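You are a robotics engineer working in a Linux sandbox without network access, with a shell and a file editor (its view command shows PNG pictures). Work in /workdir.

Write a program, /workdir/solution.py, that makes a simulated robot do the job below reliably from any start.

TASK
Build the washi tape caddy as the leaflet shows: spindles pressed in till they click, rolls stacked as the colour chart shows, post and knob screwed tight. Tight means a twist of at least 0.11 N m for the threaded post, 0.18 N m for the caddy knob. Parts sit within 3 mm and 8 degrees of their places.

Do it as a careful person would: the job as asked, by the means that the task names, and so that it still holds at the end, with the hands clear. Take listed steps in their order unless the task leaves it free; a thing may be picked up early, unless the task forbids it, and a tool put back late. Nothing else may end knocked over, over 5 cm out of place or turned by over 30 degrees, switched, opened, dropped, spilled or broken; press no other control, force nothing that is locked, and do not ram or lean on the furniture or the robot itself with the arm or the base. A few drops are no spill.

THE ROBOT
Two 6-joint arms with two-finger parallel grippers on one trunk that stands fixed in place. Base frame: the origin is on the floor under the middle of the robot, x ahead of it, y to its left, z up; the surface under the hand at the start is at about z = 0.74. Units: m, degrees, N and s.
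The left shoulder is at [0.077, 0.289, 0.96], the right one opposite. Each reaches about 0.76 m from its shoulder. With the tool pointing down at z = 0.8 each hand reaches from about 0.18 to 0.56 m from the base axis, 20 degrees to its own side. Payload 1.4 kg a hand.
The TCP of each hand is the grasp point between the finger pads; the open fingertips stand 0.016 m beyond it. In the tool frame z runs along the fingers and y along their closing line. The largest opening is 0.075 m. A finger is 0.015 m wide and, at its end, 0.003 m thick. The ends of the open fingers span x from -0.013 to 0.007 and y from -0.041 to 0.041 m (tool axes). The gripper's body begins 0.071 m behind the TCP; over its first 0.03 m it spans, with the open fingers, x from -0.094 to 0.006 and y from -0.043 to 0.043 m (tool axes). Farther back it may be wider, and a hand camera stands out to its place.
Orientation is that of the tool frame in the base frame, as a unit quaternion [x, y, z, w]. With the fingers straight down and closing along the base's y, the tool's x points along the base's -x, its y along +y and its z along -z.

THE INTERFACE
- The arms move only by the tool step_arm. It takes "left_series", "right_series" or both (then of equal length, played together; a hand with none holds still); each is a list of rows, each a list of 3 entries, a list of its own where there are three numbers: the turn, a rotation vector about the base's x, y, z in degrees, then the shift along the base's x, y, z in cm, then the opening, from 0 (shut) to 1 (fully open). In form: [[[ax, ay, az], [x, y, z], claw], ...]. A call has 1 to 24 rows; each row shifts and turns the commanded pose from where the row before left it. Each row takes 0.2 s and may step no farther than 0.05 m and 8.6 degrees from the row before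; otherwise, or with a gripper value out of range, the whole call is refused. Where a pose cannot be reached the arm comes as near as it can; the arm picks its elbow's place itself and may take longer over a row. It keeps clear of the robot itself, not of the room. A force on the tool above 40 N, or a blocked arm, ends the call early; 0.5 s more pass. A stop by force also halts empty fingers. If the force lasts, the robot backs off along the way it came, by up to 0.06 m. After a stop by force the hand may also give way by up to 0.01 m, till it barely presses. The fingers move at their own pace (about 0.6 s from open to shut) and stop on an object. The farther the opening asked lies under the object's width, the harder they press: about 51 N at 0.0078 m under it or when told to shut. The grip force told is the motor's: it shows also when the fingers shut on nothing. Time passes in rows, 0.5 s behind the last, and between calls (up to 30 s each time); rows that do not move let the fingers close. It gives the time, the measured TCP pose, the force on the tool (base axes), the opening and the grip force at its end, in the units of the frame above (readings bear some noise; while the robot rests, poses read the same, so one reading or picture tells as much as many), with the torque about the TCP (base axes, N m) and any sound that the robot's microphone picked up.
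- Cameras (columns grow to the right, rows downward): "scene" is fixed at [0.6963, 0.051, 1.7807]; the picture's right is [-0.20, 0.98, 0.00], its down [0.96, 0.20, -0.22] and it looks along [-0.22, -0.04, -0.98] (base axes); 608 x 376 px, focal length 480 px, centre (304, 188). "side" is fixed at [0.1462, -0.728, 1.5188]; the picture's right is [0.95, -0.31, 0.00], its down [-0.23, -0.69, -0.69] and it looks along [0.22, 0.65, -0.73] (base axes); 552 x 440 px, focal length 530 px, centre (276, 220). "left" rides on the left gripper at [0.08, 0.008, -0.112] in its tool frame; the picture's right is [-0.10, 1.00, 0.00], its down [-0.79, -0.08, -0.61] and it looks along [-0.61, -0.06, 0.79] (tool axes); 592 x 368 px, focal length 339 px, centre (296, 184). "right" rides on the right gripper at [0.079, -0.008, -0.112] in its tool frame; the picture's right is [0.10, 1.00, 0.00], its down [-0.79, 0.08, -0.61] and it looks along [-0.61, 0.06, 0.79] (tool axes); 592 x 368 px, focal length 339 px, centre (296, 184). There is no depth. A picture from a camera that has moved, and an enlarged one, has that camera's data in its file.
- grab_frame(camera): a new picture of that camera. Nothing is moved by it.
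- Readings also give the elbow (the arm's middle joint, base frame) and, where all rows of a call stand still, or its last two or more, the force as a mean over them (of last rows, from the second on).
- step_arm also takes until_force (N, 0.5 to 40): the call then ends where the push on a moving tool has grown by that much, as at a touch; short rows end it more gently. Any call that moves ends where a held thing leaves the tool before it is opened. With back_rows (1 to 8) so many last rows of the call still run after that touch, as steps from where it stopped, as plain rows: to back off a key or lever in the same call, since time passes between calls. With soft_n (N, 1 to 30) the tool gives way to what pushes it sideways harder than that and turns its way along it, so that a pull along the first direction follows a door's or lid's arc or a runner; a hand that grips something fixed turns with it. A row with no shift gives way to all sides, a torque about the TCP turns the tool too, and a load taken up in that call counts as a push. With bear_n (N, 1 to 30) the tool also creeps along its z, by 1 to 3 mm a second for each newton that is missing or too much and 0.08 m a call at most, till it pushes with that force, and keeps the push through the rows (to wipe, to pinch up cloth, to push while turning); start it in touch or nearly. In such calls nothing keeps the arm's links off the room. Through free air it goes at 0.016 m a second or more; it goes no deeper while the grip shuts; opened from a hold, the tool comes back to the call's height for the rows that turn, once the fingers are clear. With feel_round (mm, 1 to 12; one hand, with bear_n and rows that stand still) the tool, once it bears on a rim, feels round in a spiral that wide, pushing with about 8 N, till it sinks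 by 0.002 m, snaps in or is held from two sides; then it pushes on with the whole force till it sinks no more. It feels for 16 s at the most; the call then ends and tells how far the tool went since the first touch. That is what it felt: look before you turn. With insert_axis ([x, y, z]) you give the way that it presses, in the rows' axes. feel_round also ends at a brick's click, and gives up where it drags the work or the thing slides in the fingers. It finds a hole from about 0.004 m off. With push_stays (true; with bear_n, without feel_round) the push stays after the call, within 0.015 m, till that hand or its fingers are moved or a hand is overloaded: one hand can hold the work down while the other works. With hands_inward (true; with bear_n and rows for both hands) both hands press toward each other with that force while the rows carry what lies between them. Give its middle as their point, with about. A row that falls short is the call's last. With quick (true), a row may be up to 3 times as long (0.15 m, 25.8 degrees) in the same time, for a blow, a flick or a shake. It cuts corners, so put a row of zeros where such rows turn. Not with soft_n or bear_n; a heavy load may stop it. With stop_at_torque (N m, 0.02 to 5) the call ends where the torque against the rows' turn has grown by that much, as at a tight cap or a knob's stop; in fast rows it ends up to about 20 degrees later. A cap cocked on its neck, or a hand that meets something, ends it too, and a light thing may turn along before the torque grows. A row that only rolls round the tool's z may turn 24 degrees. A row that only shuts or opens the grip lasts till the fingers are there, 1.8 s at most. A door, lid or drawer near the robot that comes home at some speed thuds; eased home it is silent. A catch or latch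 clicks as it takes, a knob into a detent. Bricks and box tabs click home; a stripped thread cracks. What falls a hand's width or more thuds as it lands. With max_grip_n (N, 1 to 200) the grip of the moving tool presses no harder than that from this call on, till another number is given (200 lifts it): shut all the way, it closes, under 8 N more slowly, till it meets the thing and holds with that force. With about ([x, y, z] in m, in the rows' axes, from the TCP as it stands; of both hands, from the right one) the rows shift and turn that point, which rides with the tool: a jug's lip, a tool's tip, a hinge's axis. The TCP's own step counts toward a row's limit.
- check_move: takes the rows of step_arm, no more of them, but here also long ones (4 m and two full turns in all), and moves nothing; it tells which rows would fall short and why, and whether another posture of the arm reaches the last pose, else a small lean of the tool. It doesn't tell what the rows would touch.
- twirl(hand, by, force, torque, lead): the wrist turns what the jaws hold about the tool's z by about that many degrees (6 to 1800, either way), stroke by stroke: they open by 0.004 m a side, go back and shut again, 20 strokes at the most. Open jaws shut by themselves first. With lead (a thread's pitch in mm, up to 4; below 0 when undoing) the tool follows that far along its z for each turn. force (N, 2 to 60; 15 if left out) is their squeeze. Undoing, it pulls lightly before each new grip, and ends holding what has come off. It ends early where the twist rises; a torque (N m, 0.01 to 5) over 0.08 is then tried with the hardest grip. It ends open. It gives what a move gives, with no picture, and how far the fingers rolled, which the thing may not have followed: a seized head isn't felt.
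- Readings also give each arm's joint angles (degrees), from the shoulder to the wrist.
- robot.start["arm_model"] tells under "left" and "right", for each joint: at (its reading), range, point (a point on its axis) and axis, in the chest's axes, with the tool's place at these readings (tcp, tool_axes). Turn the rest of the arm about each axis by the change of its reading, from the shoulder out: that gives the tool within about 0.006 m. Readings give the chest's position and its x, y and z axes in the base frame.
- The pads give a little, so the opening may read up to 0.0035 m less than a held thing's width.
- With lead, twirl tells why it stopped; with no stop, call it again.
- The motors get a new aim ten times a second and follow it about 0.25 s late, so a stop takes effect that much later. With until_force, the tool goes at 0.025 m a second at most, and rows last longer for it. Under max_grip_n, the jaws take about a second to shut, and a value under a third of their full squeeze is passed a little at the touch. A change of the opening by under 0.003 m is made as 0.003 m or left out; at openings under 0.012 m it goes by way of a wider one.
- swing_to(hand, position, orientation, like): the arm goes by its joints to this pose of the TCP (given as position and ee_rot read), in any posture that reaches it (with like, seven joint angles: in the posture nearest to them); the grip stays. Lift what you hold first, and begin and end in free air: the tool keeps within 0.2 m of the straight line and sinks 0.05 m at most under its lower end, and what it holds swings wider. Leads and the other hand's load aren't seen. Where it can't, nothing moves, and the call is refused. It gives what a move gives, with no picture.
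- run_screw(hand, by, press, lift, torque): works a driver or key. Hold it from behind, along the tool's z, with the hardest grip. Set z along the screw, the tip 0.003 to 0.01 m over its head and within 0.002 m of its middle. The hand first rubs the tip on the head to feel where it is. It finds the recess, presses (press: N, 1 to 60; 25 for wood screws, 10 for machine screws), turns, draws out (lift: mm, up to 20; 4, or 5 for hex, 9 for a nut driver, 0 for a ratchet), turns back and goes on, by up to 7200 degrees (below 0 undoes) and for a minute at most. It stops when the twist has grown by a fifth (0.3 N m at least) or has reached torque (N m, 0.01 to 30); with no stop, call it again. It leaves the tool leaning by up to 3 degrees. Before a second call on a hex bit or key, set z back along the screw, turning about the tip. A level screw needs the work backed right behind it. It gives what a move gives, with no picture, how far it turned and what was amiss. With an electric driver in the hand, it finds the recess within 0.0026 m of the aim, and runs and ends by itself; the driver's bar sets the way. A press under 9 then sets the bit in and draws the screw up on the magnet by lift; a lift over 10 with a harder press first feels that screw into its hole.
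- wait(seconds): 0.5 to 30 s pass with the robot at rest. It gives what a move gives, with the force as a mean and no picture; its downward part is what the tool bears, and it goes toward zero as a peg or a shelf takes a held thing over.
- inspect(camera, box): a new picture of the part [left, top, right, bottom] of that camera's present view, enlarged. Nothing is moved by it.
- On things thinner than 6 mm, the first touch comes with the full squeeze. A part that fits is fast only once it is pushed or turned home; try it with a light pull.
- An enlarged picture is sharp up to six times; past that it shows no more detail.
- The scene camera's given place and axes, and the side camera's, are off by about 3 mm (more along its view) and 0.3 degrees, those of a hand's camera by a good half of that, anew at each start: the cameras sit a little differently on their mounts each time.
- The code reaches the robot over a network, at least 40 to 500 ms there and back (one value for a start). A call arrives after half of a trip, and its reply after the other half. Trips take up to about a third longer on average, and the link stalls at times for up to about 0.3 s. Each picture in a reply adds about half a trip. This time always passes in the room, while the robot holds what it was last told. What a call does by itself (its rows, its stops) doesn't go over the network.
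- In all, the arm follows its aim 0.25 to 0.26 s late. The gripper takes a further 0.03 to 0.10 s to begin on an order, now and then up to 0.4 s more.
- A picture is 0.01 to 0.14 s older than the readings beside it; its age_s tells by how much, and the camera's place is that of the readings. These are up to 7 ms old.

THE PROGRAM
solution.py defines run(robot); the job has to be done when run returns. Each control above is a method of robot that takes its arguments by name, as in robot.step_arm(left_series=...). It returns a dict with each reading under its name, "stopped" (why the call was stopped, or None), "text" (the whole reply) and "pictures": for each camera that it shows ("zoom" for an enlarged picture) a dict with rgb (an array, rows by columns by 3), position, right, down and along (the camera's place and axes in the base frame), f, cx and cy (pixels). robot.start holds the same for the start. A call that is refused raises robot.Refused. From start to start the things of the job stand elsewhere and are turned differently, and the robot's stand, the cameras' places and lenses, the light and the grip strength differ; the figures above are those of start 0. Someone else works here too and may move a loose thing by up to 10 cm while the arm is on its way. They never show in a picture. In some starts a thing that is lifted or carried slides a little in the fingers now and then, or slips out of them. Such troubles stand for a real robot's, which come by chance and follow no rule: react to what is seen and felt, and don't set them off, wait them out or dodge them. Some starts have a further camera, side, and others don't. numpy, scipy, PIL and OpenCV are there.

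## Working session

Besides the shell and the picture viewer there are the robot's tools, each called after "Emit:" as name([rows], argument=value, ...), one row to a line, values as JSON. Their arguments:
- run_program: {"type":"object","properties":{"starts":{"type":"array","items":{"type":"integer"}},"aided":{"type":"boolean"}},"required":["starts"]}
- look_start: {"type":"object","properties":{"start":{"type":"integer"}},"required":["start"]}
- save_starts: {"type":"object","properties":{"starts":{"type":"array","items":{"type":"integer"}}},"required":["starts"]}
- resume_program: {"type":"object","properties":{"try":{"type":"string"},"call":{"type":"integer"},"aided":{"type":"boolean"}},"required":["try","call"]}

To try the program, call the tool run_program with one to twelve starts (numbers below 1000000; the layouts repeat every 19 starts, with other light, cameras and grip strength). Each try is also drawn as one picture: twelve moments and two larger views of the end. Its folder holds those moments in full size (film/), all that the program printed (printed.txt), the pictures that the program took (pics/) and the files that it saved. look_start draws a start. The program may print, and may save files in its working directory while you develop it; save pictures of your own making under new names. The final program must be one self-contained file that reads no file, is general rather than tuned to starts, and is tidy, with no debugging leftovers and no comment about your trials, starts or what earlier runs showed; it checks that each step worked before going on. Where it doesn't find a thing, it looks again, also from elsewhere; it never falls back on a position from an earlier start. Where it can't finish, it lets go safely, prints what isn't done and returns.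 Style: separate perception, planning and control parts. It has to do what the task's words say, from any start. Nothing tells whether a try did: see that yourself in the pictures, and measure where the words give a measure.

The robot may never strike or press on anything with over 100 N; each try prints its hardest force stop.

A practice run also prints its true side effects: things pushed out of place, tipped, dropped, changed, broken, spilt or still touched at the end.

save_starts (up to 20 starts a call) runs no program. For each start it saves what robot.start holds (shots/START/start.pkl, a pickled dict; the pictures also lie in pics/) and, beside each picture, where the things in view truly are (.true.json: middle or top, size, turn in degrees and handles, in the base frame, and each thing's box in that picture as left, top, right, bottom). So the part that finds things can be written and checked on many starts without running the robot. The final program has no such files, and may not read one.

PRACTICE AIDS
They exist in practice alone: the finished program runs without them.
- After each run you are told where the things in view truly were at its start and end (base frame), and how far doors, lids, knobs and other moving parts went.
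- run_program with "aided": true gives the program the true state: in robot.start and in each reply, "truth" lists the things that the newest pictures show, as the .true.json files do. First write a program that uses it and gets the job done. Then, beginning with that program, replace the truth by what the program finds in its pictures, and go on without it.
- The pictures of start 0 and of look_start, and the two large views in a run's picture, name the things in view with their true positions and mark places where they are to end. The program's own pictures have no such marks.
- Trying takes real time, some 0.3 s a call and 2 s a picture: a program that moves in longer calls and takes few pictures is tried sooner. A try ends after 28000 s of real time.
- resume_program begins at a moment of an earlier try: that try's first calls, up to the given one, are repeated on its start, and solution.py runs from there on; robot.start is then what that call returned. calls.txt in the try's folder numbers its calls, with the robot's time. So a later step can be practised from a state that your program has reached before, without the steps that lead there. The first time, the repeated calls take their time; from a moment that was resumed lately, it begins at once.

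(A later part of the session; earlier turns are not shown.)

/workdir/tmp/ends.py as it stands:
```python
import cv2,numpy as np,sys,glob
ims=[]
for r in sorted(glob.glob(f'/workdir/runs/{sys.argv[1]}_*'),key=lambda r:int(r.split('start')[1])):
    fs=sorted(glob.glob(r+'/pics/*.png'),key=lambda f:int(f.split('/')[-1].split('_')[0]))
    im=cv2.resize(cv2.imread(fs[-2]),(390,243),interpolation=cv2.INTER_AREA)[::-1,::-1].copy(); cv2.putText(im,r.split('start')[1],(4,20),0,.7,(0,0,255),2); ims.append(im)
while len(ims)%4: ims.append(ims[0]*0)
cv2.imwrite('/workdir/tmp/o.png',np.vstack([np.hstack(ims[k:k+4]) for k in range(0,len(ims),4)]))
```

Emit:
run_program(starts=[115,110,123,124,125,126,127,128,129,130,131,132], aided=false)

```text
start 115: the program ran to its end; ended at 1149 s after 636 calls; force stops 0; side effects: none; picture: runs/043_start115/film.png
truly, at the start (base frame, m): black washi roll middle [0.415, 0.384, 0.756], turned -114.0 degrees; brown washi roll middle [0.247, -0.1, 0.747], turned 161.0 degrees; grey washi roll middle [0.429, -0.189, 0.756], turned -3.0 degrees; white washi roll middle [0.396, -0.31, 0.756], turned -56.0 degrees; red washi roll middle [0.459, 0.148, 0.756], turned -107.0 degrees; orange washi roll middle [0.38, 0.257, 0.756], turned -53.0 degrees; yellow washi roll middle [0.326, 0.321, 0.756], turned 99.0 degrees; pink washi roll middle [0.253, -0.201, 0.747], turned -5.0 degrees; purple washi roll middle [0.373, -0.104, 0.756], turned -96.0 degrees; blue washi roll middle [0.242, -0.29, 0.747], turned 40.0 degrees; teal washi roll middle [0.493, 0.264, 0.756], turned 128.0 degrees; green washi roll middle [0.313, 0.16, 0.756], turned -137.0 degrees; three-armed plate middle [0.539, -0.22, 0.761], turned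 -90.0 degrees; threaded post middle [0.56, -0.105, 0.79], turned 90.0 degrees; spindle middle [0.495, 0.316, 0.76], turned -87.0 degrees; spindle middle [0.315, 0.248, 0.76], turned -60.0 degrees
truly, at the end (base frame, m): black washi roll middle [0.529, 0.035, 0.774], turned -145.0 degrees; brown washi roll middle [0.532, 0.035, 0.789], turned -83.0 degrees; grey washi roll middle [0.532, 0.034, 0.804], turned 29.0 degrees; white washi roll middle [0.531, 0.034, 0.819], turned -95.0 degrees; red washi roll middle [0.463, 0.071, 0.774], turned -106.0 degrees; orange washi roll middle [0.463, 0.07, 0.789], turned -51.0 degrees; yellow washi roll middle [0.463, 0.07, 0.804], turned -140.0 degrees; pink washi roll middle [0.462, 0.07, 0.819], turned -12.0 degrees; purple washi roll middle [0.466, -0.007, 0.774], turned 149.0 degrees; blue washi roll middle [0.466, -0.007, 0.789], turned 41.0 degrees; teal washi roll middle [0.465, -0.008, 0.804], turned 151.0 degrees; green washi roll middle [0.466, -0.008, 0.819], turned -17.0 degrees; three-armed plate middle [0.497, 0.033, 0.837], turned -88.0 degrees; threaded post middle [0.486, 0.034, 0.808], turned 122.0 degrees; spindle middle [0.531, 0.035, 0.799], turned 37.0 degrees; spindle middle [0.465, -0.006, 0.799], turned -160.0 degrees
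The caddy is built.

start 110: the program ran to its end; ended at 1299 s after 618 calls; force stops 0; side effects: none; picture: runs/043_start110/film.png
truly, at the start (base frame, m): black washi roll middle [0.272, 0.456, 0.752], turned -107.0 degrees; brown washi roll middle [0.387, -0.122, 0.756], turned 46.0 degrees; grey washi roll middle [0.487, -0.271, 0.756], turned 5.0 degrees; white washi roll middle [0.384, -0.274, 0.756], turned 18.0 degrees; red washi roll middle [0.202, 0.172, 0.747], turned -19.0 degrees; orange washi roll middle [0.434, 0.277, 0.756], turned -164.0 degrees; yellow washi roll middle [0.45, 0.452, 0.753], turned 130.0 degrees; pink washi roll middle [0.207, -0.185, 0.747], turned 6.0 degrees; purple washi roll middle [0.205, -0.01, 0.747], turned 40.0 degrees; blue washi roll middle [0.271, -0.072, 0.756], turned 172.0 degrees; teal washi roll middle [0.192, 0.095, 0.747], turned 76.0 degrees; green washi roll middle [0.32, 0.296, 0.756], turned 87.0 degrees; three-armed plate middle [0.489, -0.17, 0.761], turned -90.0 degrees; threaded post middle [0.51, -0.055, 0.79], turned 90.0 degrees; spindle middle [0.51, 0.35, 0.793], turned 90.0 degrees; spindle middle [0.26, 0.271, 0.76], turned 42.0 degrees
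truly, at the end (base frame, m): black washi roll middle [0.483, 0.088, 0.774], turned 180.0 degrees; brown washi roll middle [0.484, 0.088, 0.789], turned 122.0 degrees; grey washi roll middle [0.483, 0.087, 0.804], turned -52.0 degrees; white washi roll middle [0.483, 0.087, 0.819], turned -16.0 degrees; red washi roll middle [0.418, 0.13, 0.774], turned 17.0 degrees; orange washi roll middle [0.419, 0.13, 0.789], turned -88.0 degrees; yellow washi roll middle [0.418, 0.13, 0.804], turned -44.0 degrees; pink washi roll middle [0.418, 0.13, 0.819], turned 43.0 degrees; purple washi roll middle [0.414, 0.053, 0.774], turned 16.0 degrees; blue washi roll middle [0.413, 0.053, 0.789], turned 178.0 degrees; teal washi roll middle [0.414, 0.053, 0.804], turned -48.0 degrees; green washi roll middle [0.413, 0.052, 0.819], turned -147.0 degrees; three-armed plate middle [0.449, 0.09, 0.837], turned -94.0 degrees; threaded post middle [0.437, 0.091, 0.808], turned 127.0 degrees; spindle middle [0.482, 0.088, 0.799], turned 66.0 degrees; spindle middle [0.412, 0.054, 0.799], turned 135.0 degrees
The caddy is built.

start 123: the program ran to its end; ended at 1408 s after 687 calls; force stops 0; side effects: none; picture: runs/043_start123/film.png
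truly, at the start (base frame, m): black washi roll middle [0.511, 0.31, 0.756], turned -40.0 degrees; brown washi roll middle [0.201, 0.092, 0.747], turned 104.0 degrees; white washi roll middle [0.323, -0.378, 0.756], turned -102.0 degrees; red washi roll middle [0.232, 0.308, 0.752], turned -88.0 degrees; orange washi roll middle [0.295, 0.188, 0.756], turned -35.0 degrees; yellow washi roll middle [0.431, 0.244, 0.756], turned -50.0 degrees; pink washi roll middle [0.191, -0.267, 0.747], turned 139.0 degrees; purple washi roll middle [0.336, -0.261, 0.756], turned 152.0 degrees; blue washi roll middle [0.18, -0.175, 0.747], turned -8.0 degrees; teal washi roll middle [0.327, 0.091, 0.756], turned -54.0 degrees; green washi roll middle [0.423, 0.139, 0.756], turned -163.0 degrees; three-armed plate middle [0.489, -0.27, 0.761], turned -90.0 degrees; threaded post middle [0.51, -0.155, 0.79], turned 90.0 degrees; spindle middle [0.436, 0.419, 0.752], turned 93.0 degrees; spindle middle [0.234, 0.198, 0.757], turned 142.0 degrees; spindle middle [0.409, 0.08, 0.76], turned 153.0 degrees
truly, at the end (base frame, m): black washi roll middle [0.457, -0.015, 0.774], turned -132.0 degrees; brown washi roll middle [0.456, -0.013, 0.789], turned 71.0 degrees; grey washi roll middle [0.455, -0.015, 0.804], turned 55.0 degrees; white washi roll middle [0.454, -0.013, 0.819], turned -84.0 degrees; red washi roll middle [0.39, 0.027, 0.774], turned -23.0 degrees; orange washi roll middle [0.39, 0.028, 0.789], turned 111.0 degrees; yellow washi roll middle [0.39, 0.028, 0.804], turned 96.0 degrees; pink washi roll middle [0.39, 0.029, 0.819], turned 66.0 degrees; purple washi roll middle [0.387, -0.048, 0.774], turned 157.0 degrees; teal washi roll middle [0.387, -0.048, 0.804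], turned 92.0 degrees; green washi roll middle [0.386, -0.048, 0.819], turned -164.0 degrees; three-armed plate middle [0.406, -0.001, 0.837], turned 27.0 degrees; threaded post middle [0.411, -0.012, 0.808], turned 106.0 degrees; spindle middle [0.39, 0.028, 0.799], turned 111.0 degrees; spindle middle [0.386, -0.05, 0.799], turned 170.0 degrees; spindle middle [0.455, -0.014, 0.799], turned -62.0 degrees
back spindle: the spindle is not seen in the hand
The caddy is built.

start 124: the program ran to its end; ended at 1312 s after 705 calls; force stops 0; side effects: none; picture: runs/043_start124/film.png
truly, at the start (base frame, m): black washi roll middle [0.402, 0.28, 0.756], turned -91.0 degrees; brown washi roll middle [0.433, -0.227, 0.756], turned -45.0 degrees; grey washi roll middle [0.367, -0.283, 0.756], turned 67.0 degrees; white washi roll middle [0.404, -0.38, 0.756], turned -11.0 degrees; red washi roll middle [0.251, -0.021, 0.747], turned 176.0 degrees; orange washi roll middle [0.311, 0.122, 0.756], turned 8.0 degrees; yellow washi roll middle [0.519, 0.25, 0.756], turned 88.0 degrees; pink washi roll middle [0.243, -0.348, 0.747], turned 57.0 degrees; purple washi roll middle [0.273, -0.099, 0.747], turned 137.0 degrees; blue washi roll middle [0.348, -0.443, 0.753], turned -100.0 degrees; teal washi roll middle [0.253, 0.221, 0.747], turned 111.0 degrees; green washi roll middle [0.237, 0.082, 0.747], turned -34.0 degrees; three-armed plate middle [0.539, -0.32, 0.761], turned -90.0 degrees; threaded post middle [0.56, -0.205, 0.79], turned 90.0 degrees; spindle middle [0.342, 0.269, 0.76], turned 5.0 degrees; spindle middle [0.468, 0.076, 0.76], turned -17.0 degrees
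truly, at the end (base frame, m): black washi roll middle [0.536, -0.059, 0.774], turned -27.0 degrees; brown washi roll middle [0.536, -0.06, 0.789], turned -53.0 degrees; grey washi roll middle [0.536, -0.06, 0.804], turned 142.0 degrees; white washi roll middle [0.536, -0.059, 0.819], turned -20.0 degrees; red washi roll middle [0.466, -0.026, 0.774], turned -132.0 degrees; orange washi roll middle [0.466, -0.026, 0.789], turned -8.0 degrees; yellow washi roll middle [0.467, -0.026, 0.804], turned 113.0 degrees; pink washi roll middle [0.466, -0.027, 0.819], turned 61.0 degrees; purple washi roll middle [0.472, -0.103, 0.774], turned 80.0 degrees; blue washi roll middle [0.472, -0.103, 0.789], turned 53.0 degrees; teal washi roll middle [0.472, -0.104, 0.804], turned 44.0 degrees; green washi roll middle [0.472, -0.104, 0.819], turned 178.0 degrees; three-armed plate middle [0.502, -0.063, 0.837], turned -86.0 degrees; threaded post middle [0.49, -0.064, 0.808], turned 114.0 degrees; spindle middle [0.535, -0.061, 0.799], turned -96.0 degrees; spindle middle [0.47, -0.104, 0.799], turned 75.0 degrees
post: the post is not seen to be home
The caddy is built.

start 125: the program ran to its end; ended at 1227 s after 667 calls; force stops 0; side effects: none; picture: runs/043_start125/film.png
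truly, at the start (base frame, m): black washi roll middle [0.628, 0.263, 0.756], turned -41.0 degrees; brown washi roll middle [0.294, -0.209, 0.747], turned 160.0 degrees; grey washi roll middle [0.438, -0.184, 0.756], turned -178.0 degrees; white washi roll middle [0.518, -0.44, 0.753], turned 159.0 degrees; red washi roll middle [0.513, 0.128, 0.756], turned -14.0 degrees; orange washi roll middle [0.32, 0.065, 0.747], turned -101.0 degrees; yellow washi roll middle [0.484, 0.228, 0.756], turned 29.0 degrees; pink washi roll middle [0.401, -0.439, 0.754], turned -161.0 degrees; purple washi roll middle [0.318, -0.295, 0.747], turned 155.0 degrees; blue washi roll middle [0.391, -0.302, 0.756], turned -22.0 degrees; teal washi roll middle [0.328, 0.303, 0.747], turned 124.0 degrees; green washi roll middle [0.408, 0.056, 0.756], turned 99.0 degrees; three-armed plate middle [0.589, -0.32, 0.761], turned -90.0 degrees; threaded post middle [0.61, -0.205, 0.79], turned 90.0 degrees; spindle middle [0.543, 0.203, 0.76], turned -82.0 degrees; spindle middle [0.605, 0.026, 0.76], turned -23.0 degrees
truly, at the end (base frame, m): black washi roll middle [0.586, -0.068, 0.774], turned -136.0 degrees; brown washi roll middle [0.587, -0.067, 0.789], turned 82.0 degrees; grey washi roll middle [0.586, -0.066, 0.804], turned 132.0 degrees; white washi roll middle [0.587, -0.066, 0.819], turned -89.0 degrees; red washi roll middle [0.519, -0.032, 0.774], turned 39.0 degrees; orange washi roll middle [0.518, -0.031, 0.789], turned -160.0 degrees; yellow washi roll middle [0.518, -0.03, 0.804], turned 32.0 degrees; pink washi roll middle [0.518, -0.03, 0.819], turned -69.0 degrees; purple washi roll middle [0.522, -0.108, 0.774], turned 26.0 degrees; blue washi roll middle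 [0.521, -0.108, 0.789], turned -170.0 degrees; green washi roll middle [0.522, -0.108, 0.819], turned 71.0 degrees; three-armed plate middle [0.553, -0.069, 0.837], turned -87.0 degrees; threaded post middle [0.541, -0.069, 0.808], turned 112.0 degrees; spindle middle [0.586, -0.067, 0.799], turned 134.0 degrees; spindle middle [0.52, -0.109, 0.799], turned 163.0 degrees; spindle middle [0.517, -0.031, 0.799], turned 63.0 degrees
The caddy is built.

start 126: the program ran to its end; ended at 1239 s after 663 calls; force stops 0; side effects: none; picture: runs/043_start126/film.png
truly, at the start (base frame, m): black washi roll middle [0.596, 0.286, 0.756], turned -64.0 degrees; brown washi roll middle [0.297, -0.194, 0.747], turned 137.0 degrees; grey washi roll middle [0.325, -0.444, 0.747], turned 168.0 degrees; white washi roll middle [0.465, -0.35, 0.756], turned -129.0 degrees; red washi roll middle [0.497, 0.091, 0.756], turned -170.0 degrees; orange washi roll middle [0.353, 0.143, 0.756], turned -116.0 degrees; yellow washi roll middle [0.392, 0.22, 0.756], turned -26.0 degrees; pink washi roll middle [0.299, -0.087, 0.747], turned 109.0 degrees; purple washi roll middle [0.297, -0.315, 0.747], turned 151.0 degrees; blue washi roll middle [0.567, -0.429, 0.756], turned 29.0 degrees; teal washi roll middle [0.343, 0.059, 0.754], turned -22.0 degrees; green washi roll middle [0.562, 0.143, 0.756], turned 95.0 degrees; three-armed plate middle [0.589, -0.32, 0.761], turned -90.0 degrees; threaded post middle [0.61, -0.205, 0.79], turned 90.0 degrees; spindle middle [0.449, 0.27, 0.76], turned 33.0 degrees; spindle middle [0.529, 0.034, 0.76], turned -75.0 degrees
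truly, at the end (base frame, m): black washi roll middle [0.588, -0.065, 0.774], turned -23.0 degrees; brown washi roll middle [0.589, -0.063, 0.789], turned 45.0 degrees; grey washi roll middle [0.589, -0.064, 0.804], turned 151.0 degrees; white washi roll middle [0.589, -0.065, 0.819], turned -127.0 degrees; red washi roll middle [0.519, -0.028, 0.774], turned 160.0 degrees; orange washi roll middle [0.52, -0.028, 0.789], turned -163.0 degrees; yellow washi roll middle [0.52, -0.027, 0.804], turned -92.0 degrees; pink washi roll middle [0.52, -0.027, 0.819], turned -173.0 degrees; purple washi roll middle [0.522, -0.104, 0.774], turned 127.0 degrees; blue washi roll middle [0.524, -0.105, 0.789], turned 119.0 degrees; teal washi roll middle [0.524, -0.105, 0.804], turned -100.0 degrees; green washi roll middle [0.524, -0.105, 0.819], turned 17.0 degrees; three-armed plate middle [0.554, -0.065, 0.837], turned -87.0 degrees; threaded post middle [0.542, -0.066, 0.808], turned 113.0 degrees; spindle middle [0.518, -0.028, 0.799], turned 83.0 degrees; spindle middle [0.522, -0.106, 0.799], turned -41.0 degrees
purple roll: the purple roll has slipped out
The caddy is built.

start 127: the program ran to its end; ended at 1304 s after 684 calls; force stops 0; side effects: none; picture: runs/043_start127/film.png
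truly, at the start (base frame, m): black washi roll middle [0.481, 0.362, 0.756], turned -93.0 degrees; brown washi roll middle [0.19, -0.177, 0.747], turned -70.0 degrees; grey washi roll middle [0.191, -0.101, 0.747], turned 67.0 degrees; white washi roll middle [0.321, -0.285, 0.756], turned -85.0 degrees; red washi roll middle [0.187, 0.174, 0.747], turned 66.0 degrees; orange washi roll middle [0.333, 0.149, 0.756], turned -56.0 degrees; yellow washi roll middle [0.417, 0.369, 0.756], turned -13.0 degrees; pink washi roll middle [0.38, -0.175, 0.756], turned 78.0 degrees; purple washi roll middle [0.449, -0.094, 0.756], turned -130.0 degrees; blue washi roll middle [0.244, -0.248, 0.755], turned 24.0 degrees; teal washi roll middle [0.19, 0.105, 0.747], turned 35.0 degrees; green washi roll middle [0.193, 0.39, 0.747], turned -26.0 degrees; three-armed plate middle [0.489, -0.22, 0.761], turned -90.0 degrees; threaded post middle [0.51, -0.105, 0.79], turned 90.0 degrees; spindle middle [0.34, 0.301, 0.76], turned 36.0 degrees; spindle middle [0.208, 0.263, 0.751], turned 67.0 degrees
truly, at the end (base frame, m): black washi roll middle [0.485, 0.042, 0.774], turned -65.0 degrees; brown washi roll middle [0.486, 0.04, 0.789], turned -22.0 degrees; grey washi roll middle [0.485, 0.042, 0.804], turned 114.0 degrees; white washi roll middle [0.486, 0.042, 0.819], turned 12.0 degrees; red washi roll middle [0.42, 0.078, 0.774], turned 135.0 degrees; orange washi roll middle [0.42, 0.082, 0.789], turned 63.0 degrees; yellow washi roll middle [0.42, 0.08, 0.804], turned 127.0 degrees; pink washi roll middle [0.42, 0.082, 0.819], turned 68.0 degrees; purple washi roll middle [0.418, 0.001, 0.774], turned -143.0 degrees; blue washi roll middle [0.419, 0.004, 0.789],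 turned -49.0 degrees; teal washi roll middle [0.418, 0.004, 0.804], turned -147.0 degrees; green washi roll middle [0.418, 0.004, 0.819], turned 73.0 degrees; three-armed plate middle [0.453, 0.041, 0.837], turned -91.0 degrees; threaded post middle [0.442, 0.041, 0.808], turned 110.0 degrees; spindle middle [0.487, 0.041, 0.799], turned 132.0 degrees; spindle middle [0.419, 0.002, 0.799], turned 156.0 degrees
left spindle: the spindle is not seen in the hand
The caddy is built.

start 128: the program ran to its end; ended at 1160 s after 639 calls; force stops 0; side effects: none; picture: runs/043_start128/film.png
truly, at the start (base frame, m): black washi roll middle [0.369, 0.204, 0.756], turned 66.0 degrees; brown washi roll middle [0.5, -0.325, 0.756], turned -82.0 degrees; grey washi roll middle [0.507, -0.238, 0.756], turned 157.0 degrees; white washi roll middle [0.421, -0.47, 0.756], turned 149.0 degrees; red washi roll middle [0.559, 0.126, 0.756], turned -163.0 degrees; orange washi roll middle [0.482, 0.018, 0.756], turned -95.0 degrees; yellow washi roll middle [0.532, 0.205, 0.756], turned 10.0 degrees; pink washi roll middle [0.292, -0.201, 0.747], turned 137.0 degrees; purple washi roll middle [0.287, -0.463, 0.747], turned 8.0 degrees; blue washi roll middle [0.308, -0.38, 0.747], turned -74.0 degrees; teal washi roll middle [0.297, -0.105, 0.747], turned 114.0 degrees; green washi roll middle [0.307, 0.034, 0.747], turned -51.0 degrees; three-armed plate middle [0.589, -0.37, 0.761], turned -90.0 degrees; threaded post middle [0.61, -0.255, 0.79], turned 90.0 degrees; spindle middle [0.629, 0.224, 0.76], turned -19.0 degrees; spindle middle [0.404, 0.031, 0.76], turned -4.0 degrees
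truly, at the end (base frame, m): brown washi roll middle [0.592, -0.118, 0.789], turned -53.0 degrees; grey washi roll middle [0.592, -0.117, 0.804], turned -145.0 degrees; white washi roll middle [0.592, -0.118, 0.819], turned -120.0 degrees; red washi roll middle [0.525, -0.08, 0.774], turned 137.0 degrees; orange washi roll middle [0.525, -0.077, 0.789], turned -118.0 degrees; yellow washi roll middle [0.526, -0.079, 0.804], turned -118.0 degrees; pink washi roll middle [0.526, -0.078, 0.819], turned 94.0 degrees; purple washi roll middle [0.523, -0.157, 0.774], turned 27.0 degrees; blue washi roll middle [0.525, -0.157, 0.789], turned -77.0 degrees; teal washi roll middle [0.524, -0.157, 0.804], turned -26.0 degrees; green washi roll middle [0.524, -0.157, 0.819], turned -102.0 degrees; three-armed plate middle [0.558, -0.118, 0.837], turned -91.0 degrees; threaded post middle [0.546, -0.118, 0.808], turned 110.0 degrees; spindle middle [0.523, -0.157, 0.799], turned -57.0 degrees; spindle middle [0.591, -0.119, 0.799], turned -123.0 degrees; spindle middle [0.524, -0.079, 0.799], turned 158.0 degrees
The caddy is built.

start 129: the program ran to its end; ended at 1223 s after 649 calls; force stops 0; side effects: none; picture: runs/043_start129/film.png
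truly, at the start (base frame, m): black washi roll middle [0.272, 0.456, 0.752], turned -107.0 degrees; brown washi roll middle [0.387, -0.122, 0.756], turned 46.0 degrees; grey washi roll middle [0.487, -0.271, 0.756], turned 5.0 degrees; white washi roll middle [0.384, -0.274, 0.756], turned 18.0 degrees; red washi roll middle [0.202, 0.172, 0.747], turned -19.0 degrees; orange washi roll middle [0.434, 0.277, 0.756], turned -164.0 degrees; yellow washi roll middle [0.45, 0.452, 0.753], turned 130.0 degrees; pink washi roll middle [0.207, -0.185, 0.747], turned 6.0 degrees; purple washi roll middle [0.205, -0.01, 0.747], turned 40.0 degrees; blue washi roll middle [0.271, -0.072, 0.756], turned 172.0 degrees; teal washi roll middle [0.192, 0.095, 0.747], turned 76.0 degrees; green washi roll middle [0.32, 0.296, 0.756], turned 87.0 degrees; three-armed plate middle [0.489, -0.17, 0.761], turned -90.0 degrees; threaded post middle [0.51, -0.055, 0.79], turned 90.0 degrees; spindle middle [0.51, 0.35, 0.793], turned 90.0 degrees; spindle middle [0.26, 0.271, 0.76], turned 42.0 degrees
truly, at the end (base frame, m): black washi roll middle [0.482, 0.088, 0.774], turned 132.0 degrees; brown washi roll middle [0.484, 0.089, 0.789], turned 83.0 degrees; grey washi roll middle [0.483, 0.09, 0.804], turned 53.0 degrees; white washi roll middle [0.484, 0.09, 0.819], turned 117.0 degrees; red washi roll middle [0.417, 0.127, 0.774], turned 30.0 degrees; orange washi roll middle [0.417, 0.127, 0.789], turned -1.0 degrees; yellow washi roll middle [0.417, 0.128, 0.804], turned 106.0 degrees; pink washi roll middle [0.418, 0.128, 0.819], turned 54.0 degrees; purple washi roll middle [0.415, 0.052, 0.774], turned -133.0 degrees; blue washi roll middle [0.414, 0.052, 0.789], turned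 -175.0 degrees; green washi roll middle [0.416, 0.051, 0.819], turned -123.0 degrees; three-armed plate middle [0.451, 0.089, 0.837], turned -91.0 degrees; threaded post middle [0.439, 0.089, 0.808], turned 129.0 degrees; spindle middle [0.484, 0.088, 0.799], turned 68.0 degrees; spindle middle [0.416, 0.051, 0.799], turned -157.0 degrees; spindle middle [0.417, 0.128, 0.799], turned 123.0 degrees
brown roll: the fingers did not close on the brown roll
The caddy is built.

start 130: the program ran to its end; ended at 1194 s after 631 calls; force stops 0; side effects: none; picture: runs/043_start130/film.png
truly, at the start (base frame, m): black washi roll middle [0.479, 0.286, 0.756], turned 143.0 degrees; brown washi roll middle [0.36, -0.333, 0.756], turned -88.0 degrees; grey washi roll middle [0.437, -0.307, 0.756], turned 130.0 degrees; white washi roll middle [0.44, -0.421, 0.756], turned 166.0 degrees; red washi roll middle [0.418, 0.104, 0.756], turned -85.0 degrees; orange washi roll middle [0.303, 0.296, 0.753], turned 45.0 degrees; yellow washi roll middle [0.38, 0.226, 0.756], turned 113.0 degrees; pink washi roll middle [0.247, -0.183, 0.747], turned 102.0 degrees; purple washi roll middle [0.319, -0.419, 0.756], turned -100.0 degrees; blue washi roll middle [0.262, -0.342, 0.747], turned -129.0 degrees; teal washi roll middle [0.25, 0.205, 0.747], turned 20.0 degrees; green washi roll middle [0.251, 0.049, 0.747], turned 86.0 degrees; three-armed plate middle [0.539, -0.32, 0.761], turned -90.0 degrees; threaded post middle [0.56, -0.205, 0.79], turned 90.0 degrees; spindle middle [0.565, 0.262, 0.76], turned 164.0 degrees; spindle middle [0.518, 0.13, 0.76], turned 74.0 degrees
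truly, at the end (base frame, m): black washi roll middle [0.541, -0.071, 0.774], turned -154.0 degrees; brown washi roll middle [0.541, -0.07, 0.789], turned -18.0 degrees; grey washi roll middle [0.541, -0.071, 0.804], turned 105.0 degrees; white washi roll middle [0.541, -0.071, 0.819], turned -102.0 degrees; red washi roll middle [0.471, -0.034, 0.774], turned -72.0 degrees; orange washi roll middle [0.472, -0.036, 0.789], turned 165.0 degrees; yellow washi roll middle [0.472, -0.035, 0.804], turned 115.0 degrees; pink washi roll middle [0.472, -0.035, 0.819], turned -65.0 degrees; purple washi roll middle [0.475, -0.112, 0.774], turned 142.0 degrees; blue washi roll middle [0.475, -0.113, 0.789], turned -127.0 degrees; teal washi roll middle [0.475, -0.113, 0.804], turned -39.0 degrees; green washi roll middle [0.476, -0.113, 0.819], turned -82.0 degrees; three-armed plate middle [0.506, -0.073, 0.837], turned -87.0 degrees; threaded post middle [0.494, -0.073, 0.808], turned 113.0 degrees; spindle middle [0.47, -0.035, 0.799], turned 59.0 degrees; spindle middle [0.474, -0.113, 0.799], turned 150.0 degrees
knob: the hand has slipped up the knob
The caddy is built.

start 131: the program ran to its end; ended at 2724 s after 673 calls; force stops 0; side effects: none; picture: runs/043_start131/film.png
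truly, at the start (base frame, m): black washi roll middle [0.371, 0.251, 0.756], turned -95.0 degrees; brown washi roll middle [0.338, -0.356, 0.753], turned -62.0 degrees; grey washi roll middle [0.31, -0.121, 0.747], turned -150.0 degrees; white washi roll middle [0.489, -0.345, 0.756], turned -64.0 degrees; red washi roll middle [0.406, 0.117, 0.756], turned 65.0 degrees; orange washi roll middle [0.531, 0.113, 0.756], turned -75.0 degrees; yellow washi roll middle [0.503, 0.327, 0.756], turned 9.0 degrees; pink washi roll middle [0.395, -0.155, 0.756], turned 59.0 degrees; purple washi roll middle [0.404, -0.279, 0.756], turned 31.0 degrees; blue washi roll middle [0.313, -0.23, 0.747], turned -124.0 degrees; teal washi roll middle [0.292, 0.151, 0.747], turned 41.0 degrees; green washi roll middle [0.48, 0.207, 0.756], turned -60.0 degrees; three-armed plate middle [0.589, -0.27, 0.761], turned -90.0 degrees; threaded post middle [0.61, -0.155, 0.79], turned 90.0 degrees; spindle middle [0.617, 0.289, 0.761], turned -102.0 degrees; spindle middle [0.561, 0.21, 0.761], turned -3.0 degrees
truly, at the end (base frame, m): black washi roll middle [0.371, 0.251, 0.756], turned -95.0 degrees; brown washi roll middle [0.338, -0.356, 0.753], turned -62.0 degrees; grey washi roll middle [0.31, -0.121, 0.747], turned -150.0 degrees; white washi roll middle [0.489, -0.345, 0.756], turned -64.0 degrees; red washi roll middle [0.406, 0.117, 0.756], turned 65.0 degrees; orange washi roll middle [0.531, 0.113, 0.756], turned -75.0 degrees; yellow washi roll middle [0.503, 0.327, 0.756], turned 9.0 degrees; pink washi roll middle [0.395, -0.155, 0.756], turned 59.0 degrees; purple washi roll middle [0.404, -0.279, 0.756], turned 31.0 degrees; blue washi roll middle [0.313, -0.23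, 0.747], turned -124.0 degrees; teal washi roll middle [0.292, 0.151, 0.747], turned 41.0 degrees; green washi roll middle [0.48, 0.207, 0.756], turned -60.0 degrees; three-armed plate middle [0.589, -0.27, 0.761], turned -90.0 degrees; threaded post middle [0.537, -0.018, 0.808], turned 110.0 degrees; spindle middle [0.897, 0.436, 0.752], turned 35.0 degrees; spindle middle [0.582, -0.018, 0.799], turned -162.0 degrees
right spindle: the spindle has slipped out
right spindle: the right spindle is not found
right spindle: the right spindle is not found
right spindle: the spindle is not where it was
right spindle: the right spindle is not found
right spindle: the right spindle is not found
right spindle: the right spindle is not found
right spindle: the spindle is not where it was
right spindle: the spindle is not where it was
Stopped: the right spindle has failed 9 times.
Not done: right spindle, black roll, brown roll, grey roll, white roll, red roll, orange roll, yellow roll, pink roll, purple roll, blue roll, teal roll, green roll, plate, knob.

start 132: the program ran to its end; ended at 1439 s after 785 calls; force stops 0; side effects: none; picture: runs/043_start132/film.png
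truly, at the start (base frame, m): black washi roll middle [0.26, 0.278, 0.756], turned 107.0 degrees; brown washi roll middle [0.423, -0.198, 0.756], turned -159.0 degrees; grey washi roll middle [0.26, -0.44, 0.753], turned 30.0 degrees; white washi roll middle [0.399, -0.378, 0.756], turned 76.0 degrees; red washi roll middle [0.202, 0.089, 0.747], turned -7.0 degrees; orange washi roll middle [0.431, 0.134, 0.756], turned 135.0 degrees; yellow washi roll middle [0.436, 0.234, 0.756], turned -67.0 degrees; pink washi roll middle [0.333, -0.182, 0.756], turned -114.0 degrees; purple washi roll middle [0.217, -0.259, 0.747], turned -124.0 degrees; blue washi roll middle [0.321, -0.261, 0.756], turned 100.0 degrees; teal washi roll middle [0.201, 0.189, 0.747], turned 45.0 degrees; green washi roll middle [0.31, 0.063, 0.756], turned 3.0 degrees; three-armed plate middle [0.489, -0.32, 0.761], turned -90.0 degrees; threaded post middle [0.51, -0.205, 0.79], turned 90.0 degrees; spindle middle [0.355, 0.275, 0.76], turned -115.0 degrees; spindle middle [0.452, 0.066, 0.76], turned -80.0 degrees
truly, at the end (base frame, m): black washi roll middle [0.485, -0.068, 0.774], turned -135.0 degrees; brown washi roll middle [0.485, -0.067, 0.789], turned 160.0 degrees; grey washi roll middle [0.486, -0.067, 0.804], turned 172.0 degrees; white washi roll middle [0.485, -0.067, 0.819], turned 12.0 degrees; red washi roll middle [0.419, -0.025, 0.774], turned 32.0 degrees; orange washi roll middle [0.417, -0.026, 0.789], turned -45.0 degrees; yellow washi roll middle [0.418, -0.027, 0.804], turned 93.0 degrees; pink washi roll middle [0.418, -0.027, 0.819], turned 85.0 degrees; purple washi roll middle [0.418, -0.102, 0.774], turned -145.0 degrees; blue washi roll middle [0.418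, -0.103, 0.789], turned -33.0 degrees; teal washi roll middle [0.418, -0.105, 0.804], turned 2.0 degrees; green washi roll middle [0.418, -0.103, 0.819], turned -36.0 degrees; three-armed plate middle [0.435, -0.075, 0.837], turned 149.0 degrees; threaded post middle [0.441, -0.065, 0.808], turned 109.0 degrees; spindle middle [0.417, -0.103, 0.799], turned -118.0 degrees; spindle middle [0.486, -0.066, 0.799], turned -36.0 degrees
The caddy is built.
```

```bash
cd /workdir && cmp solution.py tmp/final_043.py && echo same && python tmp/lint.py; python tmp/ends.py 043; ls runs | tail -14; wc solution.py
```

```text
same
unused top ['run']
unused local skin 286 {'spacing'}
unused local edges 505 {'eye'}
undefined __init__ 1239 {'WORKSPACE'}
undefined lead 2082 {'PACE', 'TURN_PACE'}
undefined follow 2119 {'PACE'}
undefined move 2132 {'PACE'}
unused local press_home 2589 {'release'}
unused local screw_home 2609 {'release'}
lines 2834 long 0 max 120
042_start121
042_start122
043_start110
043_start115
043_start123
043_start124
043_start125
043_start126
043_start127
043_start128
043_start129
043_start130
043_start131
043_start132
  2834  17199 142867 solution.py
```

```bash
cd /workdir && grep -n "WORKSPACE\|TURN_PACE\|^PACE" solution.py | head; sed -n 2585,2625p solution.py
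```

```text
1213:    WORKSPACE = ((0.15, -0.58), (0.82, 0.58))
1239:    def __init__(self, scene, views, blockers, region=WORKSPACE, phantoms=()):
1248:        axes = (np.arange(low, high, spacing) for low, high in zip(*cls.WORKSPACE))
1256:        region = (shown.min(0), shown.max(0) + 0.02) if len(shown) else cls.WORKSPACE
2012:    PACE, TURN_PACE, MOST_ROWS, LEAST_ELBOW, TOUCH = 0.045, 8.2 * DEG, 24, 27 * DEG, 6.5
2082:    def lead(self, joints, pace=PACE, push=0.0, ease=0.25, turn_pace=TURN_PACE):
2236:        search = Search(self.scene, self.link.scene_views(Search.WORKSPACE), self.own_parts(), phantoms=self.phantoms)
2665:        arm.lead(joints, push=push, ease=0.1, turn_pace=2.5 * DEG if slowly else Arm.TURN_PACE)
            arm.bear(arm.pose)
        self.let_go(arm, up, Planner.PLACE_MARGIN)
        step.fastened = True

    def press_home(self, arm, step, release):
        """Presses a spindle down, harder and harder, till it clicks. One that isn't in its socket is kept in hand."""
        bench, part = self.bench, arm.held
        level = (bench.base.pose @ step.seat)[2, 3]
        home = raised(arm.pose, level - part.pose[2, 3])
        for push in (10, 15, 20, 25, 30):
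            if not bench.link.clicked and length(arm.told("wrist_force")) < 31:
                arm.bear(home, push=push, pace=0.012)
        arm.bear(home, pace=0.02)
        step.fastened = bench.link.clicked
        if not step.fastened:
            bench.see_held(arm)
            if part.pose[2, 3] - level > step.entries[0] - 2 * MM:
                step.part = None
                raise Mishap(f"the {part.name} has missed its socket")
            step.fastened = part.pose[2, 3] - level < 0.7 * MM
        self.let_go(arm, self.planner.way_out(arm.hand, home, 35 * MM), Planner.PICK_MARGIN)
        if not step.fastened:
            raise Mishap(f"the {part.name} has not clicked")

    def screw_home(self, arm, step, release):
        """Turns the post or the knob stroke by stroke, till the torque stops one stroke and at once the next.

        The base is loose. The hand presses it down so that it doesn't turn along, and each
        stroke draws it back towards where it stood.
        """
        bench, part = self.bench, arm.held
        home, stopped = bench.base.pose[:3, 3], False
        height = part.pose[2, 3] - (bench.base.pose @ step.seat)[2, 3]
        for _ in range(self.STROKES):
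            proving = stopped
            poses = self.turn_back(arm, step, height, self.PROVING_SWEEP if proving else self.SWEEP)
            pull = (home - bench.base.pose[:3, 3]).clip(-3 * MM, 3 * MM) * (not proving)
            poses = shifted(poses, np.linspace(0, 1, len(poses))[:, None] * pull)
            turned, stopped = self.turn_on(arm, step, poses, proving)
            if stopped and proving and turned < 15 * DEG:
                break
```

View /workdir/tmp/o.png

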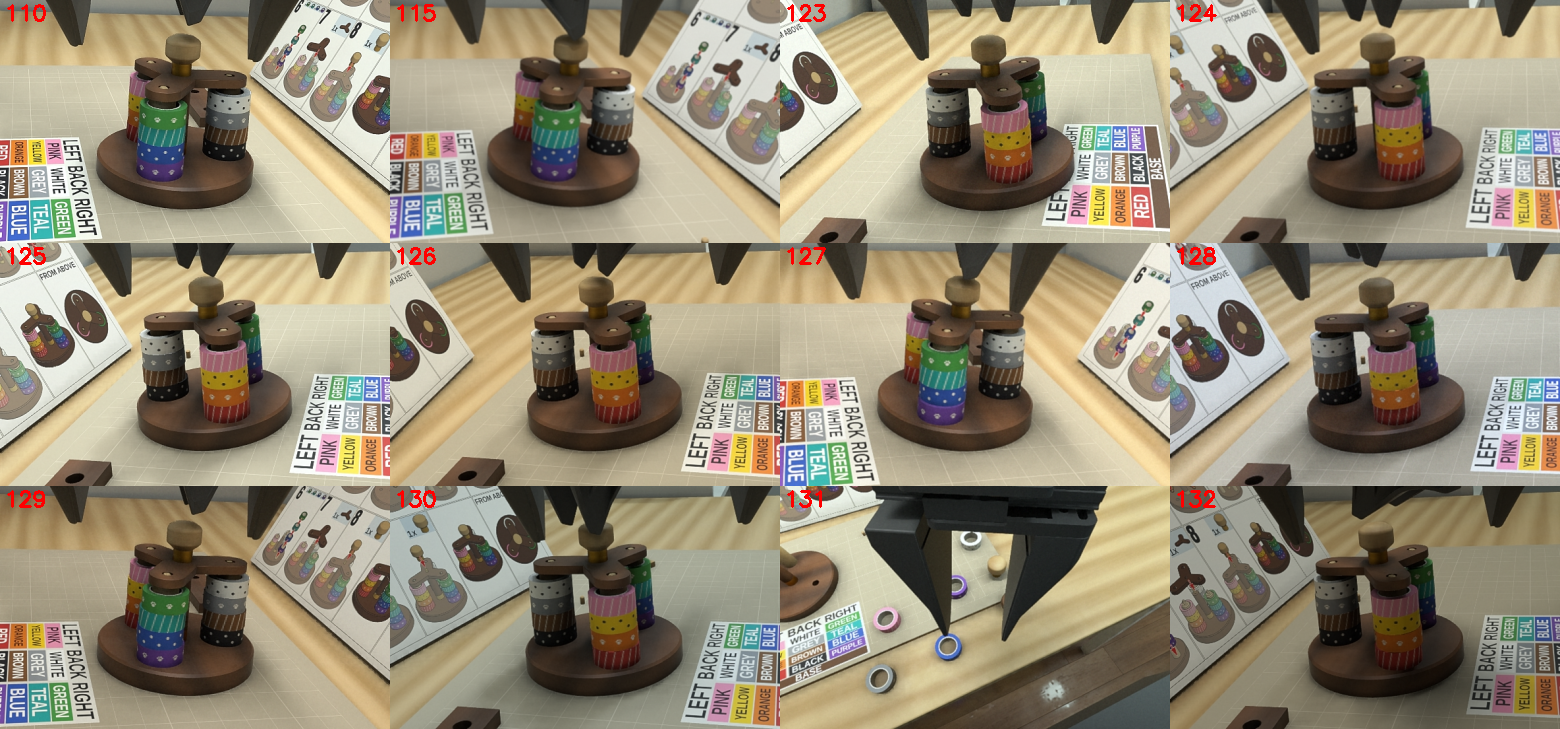

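View /workdir/runs/043_start131/film.png

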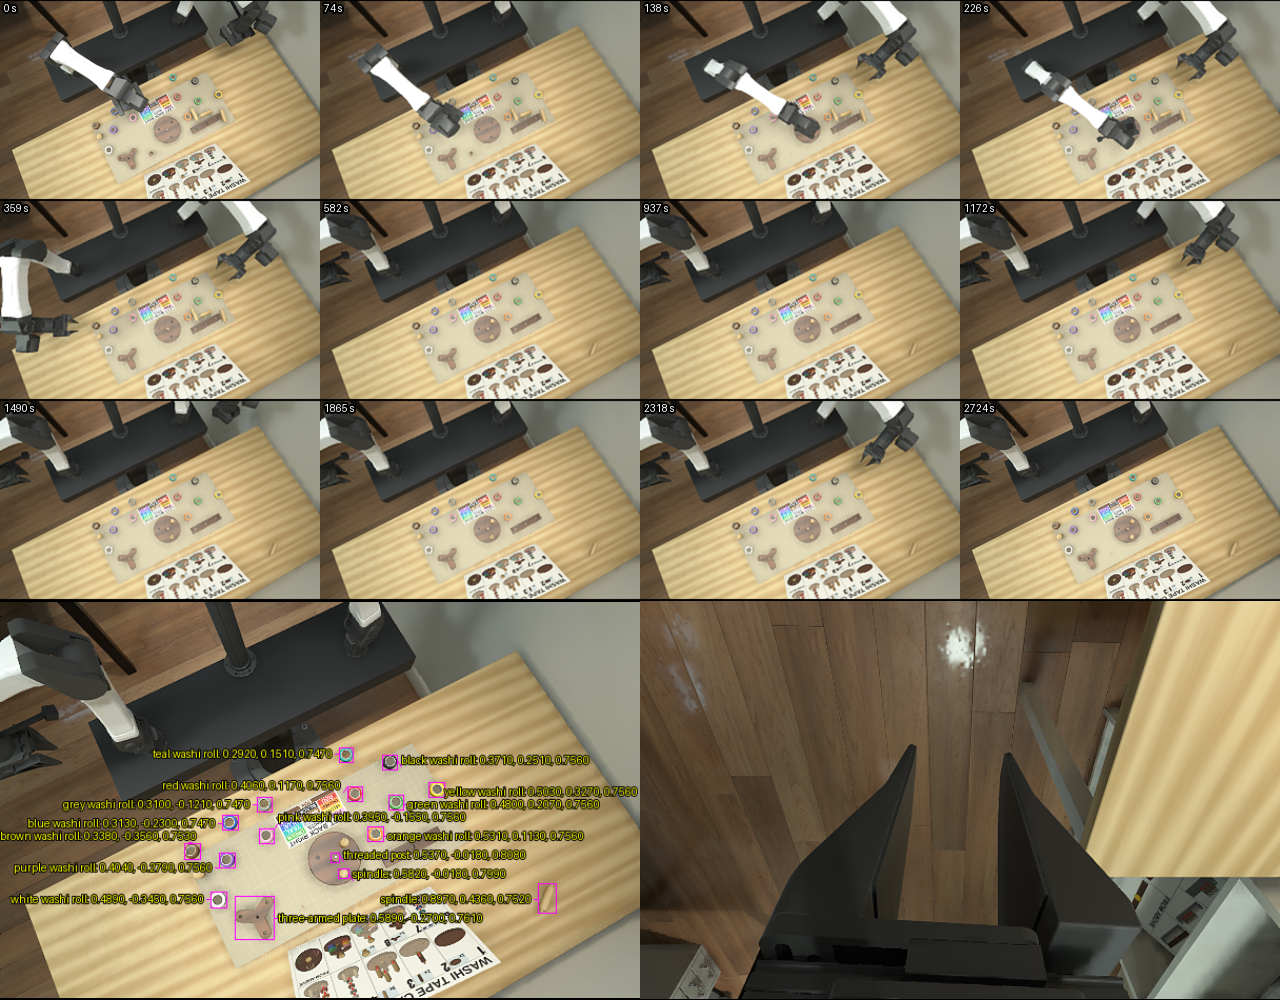

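```bash
cd /workdir && for d in runs/043_start*; do echo "== $d"; tail -n 14 $d/printed.txt | cut -c1-220; done; ls runs/043_start131 | head
```

```text
== runs/043_start110
The caddy is built.
== runs/043_start115
The caddy is built.
== runs/043_start123
back spindle: the spindle is not seen in the hand
The caddy is built.
== runs/043_start124
post: the post is not seen to be home
The caddy is built.
== runs/043_start125
The caddy is built.
== runs/043_start126
purple roll: the purple roll has slipped out
The caddy is built.
== runs/043_start127
left spindle: the spindle is not seen in the hand
The caddy is built.
== runs/043_start128
The caddy is built.
== runs/043_start129
brown roll: the fingers did not close on the brown roll
The caddy is built.
== runs/043_start130
knob: the hand has slipped up the knob
The caddy is built.
== runs/043_start131
right spindle: the spindle has slipped out
right spindle: the right spindle is not found
right spindle: the right spindle is not found
right spindle: the spindle is not where it was
right spindle: the right spindle is not found
right spindle: the right spindle is not found
right spindle: the right spindle is not found
right spindle: the spindle is not where it was
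right spindle: the spindle is not where it was
Stopped: the right spindle has failed 9 times.
Not done: right spindle, black roll, brown roll, grey roll, white roll, red roll, orange roll, yellow roll, pink roll, purple roll, blue roll, teal roll, green roll, plate, knob.
== runs/043_start132
The caddy is built.
calls.txt
film
film.png
pics
printed.txt
solution.py
```

```bash
cd /workdir && python -m py_compile solution.py && echo compiled; grep -n -i "truth\|open(\|\.save\|imwrite\|pickle\|debug\|trial\|earlier run\|start [0-9]" solution.py | head; grep -n "^import\|^from\|^# ---\|^# ==\|^class \|^def run" solution.py; sed -n 1,25p solution.py; tail -n 25 solution.py
```

```text
compiled
2158:    def open(self, width):
2500:        arm.open(GRASPS[arm.held.shape].width + 2 * margin)
2672:        arm.open(grasps.width + 2 * Planner.PICK_MARGIN)
2770:                    arm.open(min(max(arm.opening, GRASPS[step.shape].width) + 8 * MM, Gripper.FULL_OPENING))
8:import contextlib
9:import functools
10:import itertools
12:import cv2
13:import numpy as np
14:from scipy.optimize import least_squares, linear_sum_assignment
15:from scipy.spatial import ConvexHull
16:from scipy.spatial.transform import Rotation
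26:# ======================================================================================
28:# ======================================================================================
135:class Shape:
186:class Turned(Shape):
240:class Star(Shape):
269:class Slab(Shape):
306:class Cluster(Shape):
364:class Part:
434:class Gripper:
489:class Fingers(Shape):
514:class Linkage:
598:# ======================================================================================
600:# ======================================================================================
602:class View:
695:class EdgeSearch:
745:class Fit:
832:class EdgeMap:
898:class TopView:
1012:class Scene:
1210:class Search:
1389:class Calibration:
1459:# ======================================================================================
1461:# ======================================================================================
1463:class Step:
1538:class Grasps:
1577:class Stances:
1633:class Transfer:
1643:class Planner:
1949:# ======================================================================================
1951:# ======================================================================================
1953:class Mishap(Exception):
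1957:class Blocked(Mishap):
1961:class Link:
2004:class Arm:
2169:class Workbench:
2404:class Handling:
2678:class Job:
2821:def run(robot):
"""Builds the washi tape caddy: post, spindles, rolls, plate and knob.

The file has four parts. GEOMETRY holds the shapes of the parts and of the gripper.
PERCEPTION finds those shapes in pictures. PLANNING chooses grasps and ways.
CONTROL moves the arms, and checks each step of the leaflet before it goes on.
Poses are 4 x 4 matrices, lengths are in metres unless they are marked MM.
"""
import contextlib
import functools
import itertools

import cv2
import numpy as np
from scipy.optimize import least_squares, linear_sum_assignment
from scipy.spatial import ConvexHull
from scipy.spatial.transform import Rotation

cv2.setNumThreads(1)

MM = 0.001
DEG = np.pi / 180
X, Y, Z = np.eye(3)
HANDS = ("left", "right")


            bench.post_lookout(arm)
        views = [bench.watch(arm, [part.at(raised(part.pose, step.entries[0]))]) for arm in bench.arms.values()]
        views = [view for view in views if view]
        if views and np.isfinite(bench.see_seated(part, step, views)):
            bench.scene.parts.append(part)
            step.part = self.hands.handled = part
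        else:
            step.part, step.fastened = None, False
        return step.part is not None


def run(robot):
    job = Job(robot)
    try:
        job.prepare()
        job.work()
    except job.troubles as trouble:
        print(f"Stopped: {trouble}.")
    job.withdraw()
    if job.steps is None:
        print("Not done: the whole caddy.")
    elif job.steps:
        print("Not done: " + ", ".join(step.name for step in job.steps) + ".")
    else:
        print("The caddy is built.")
```

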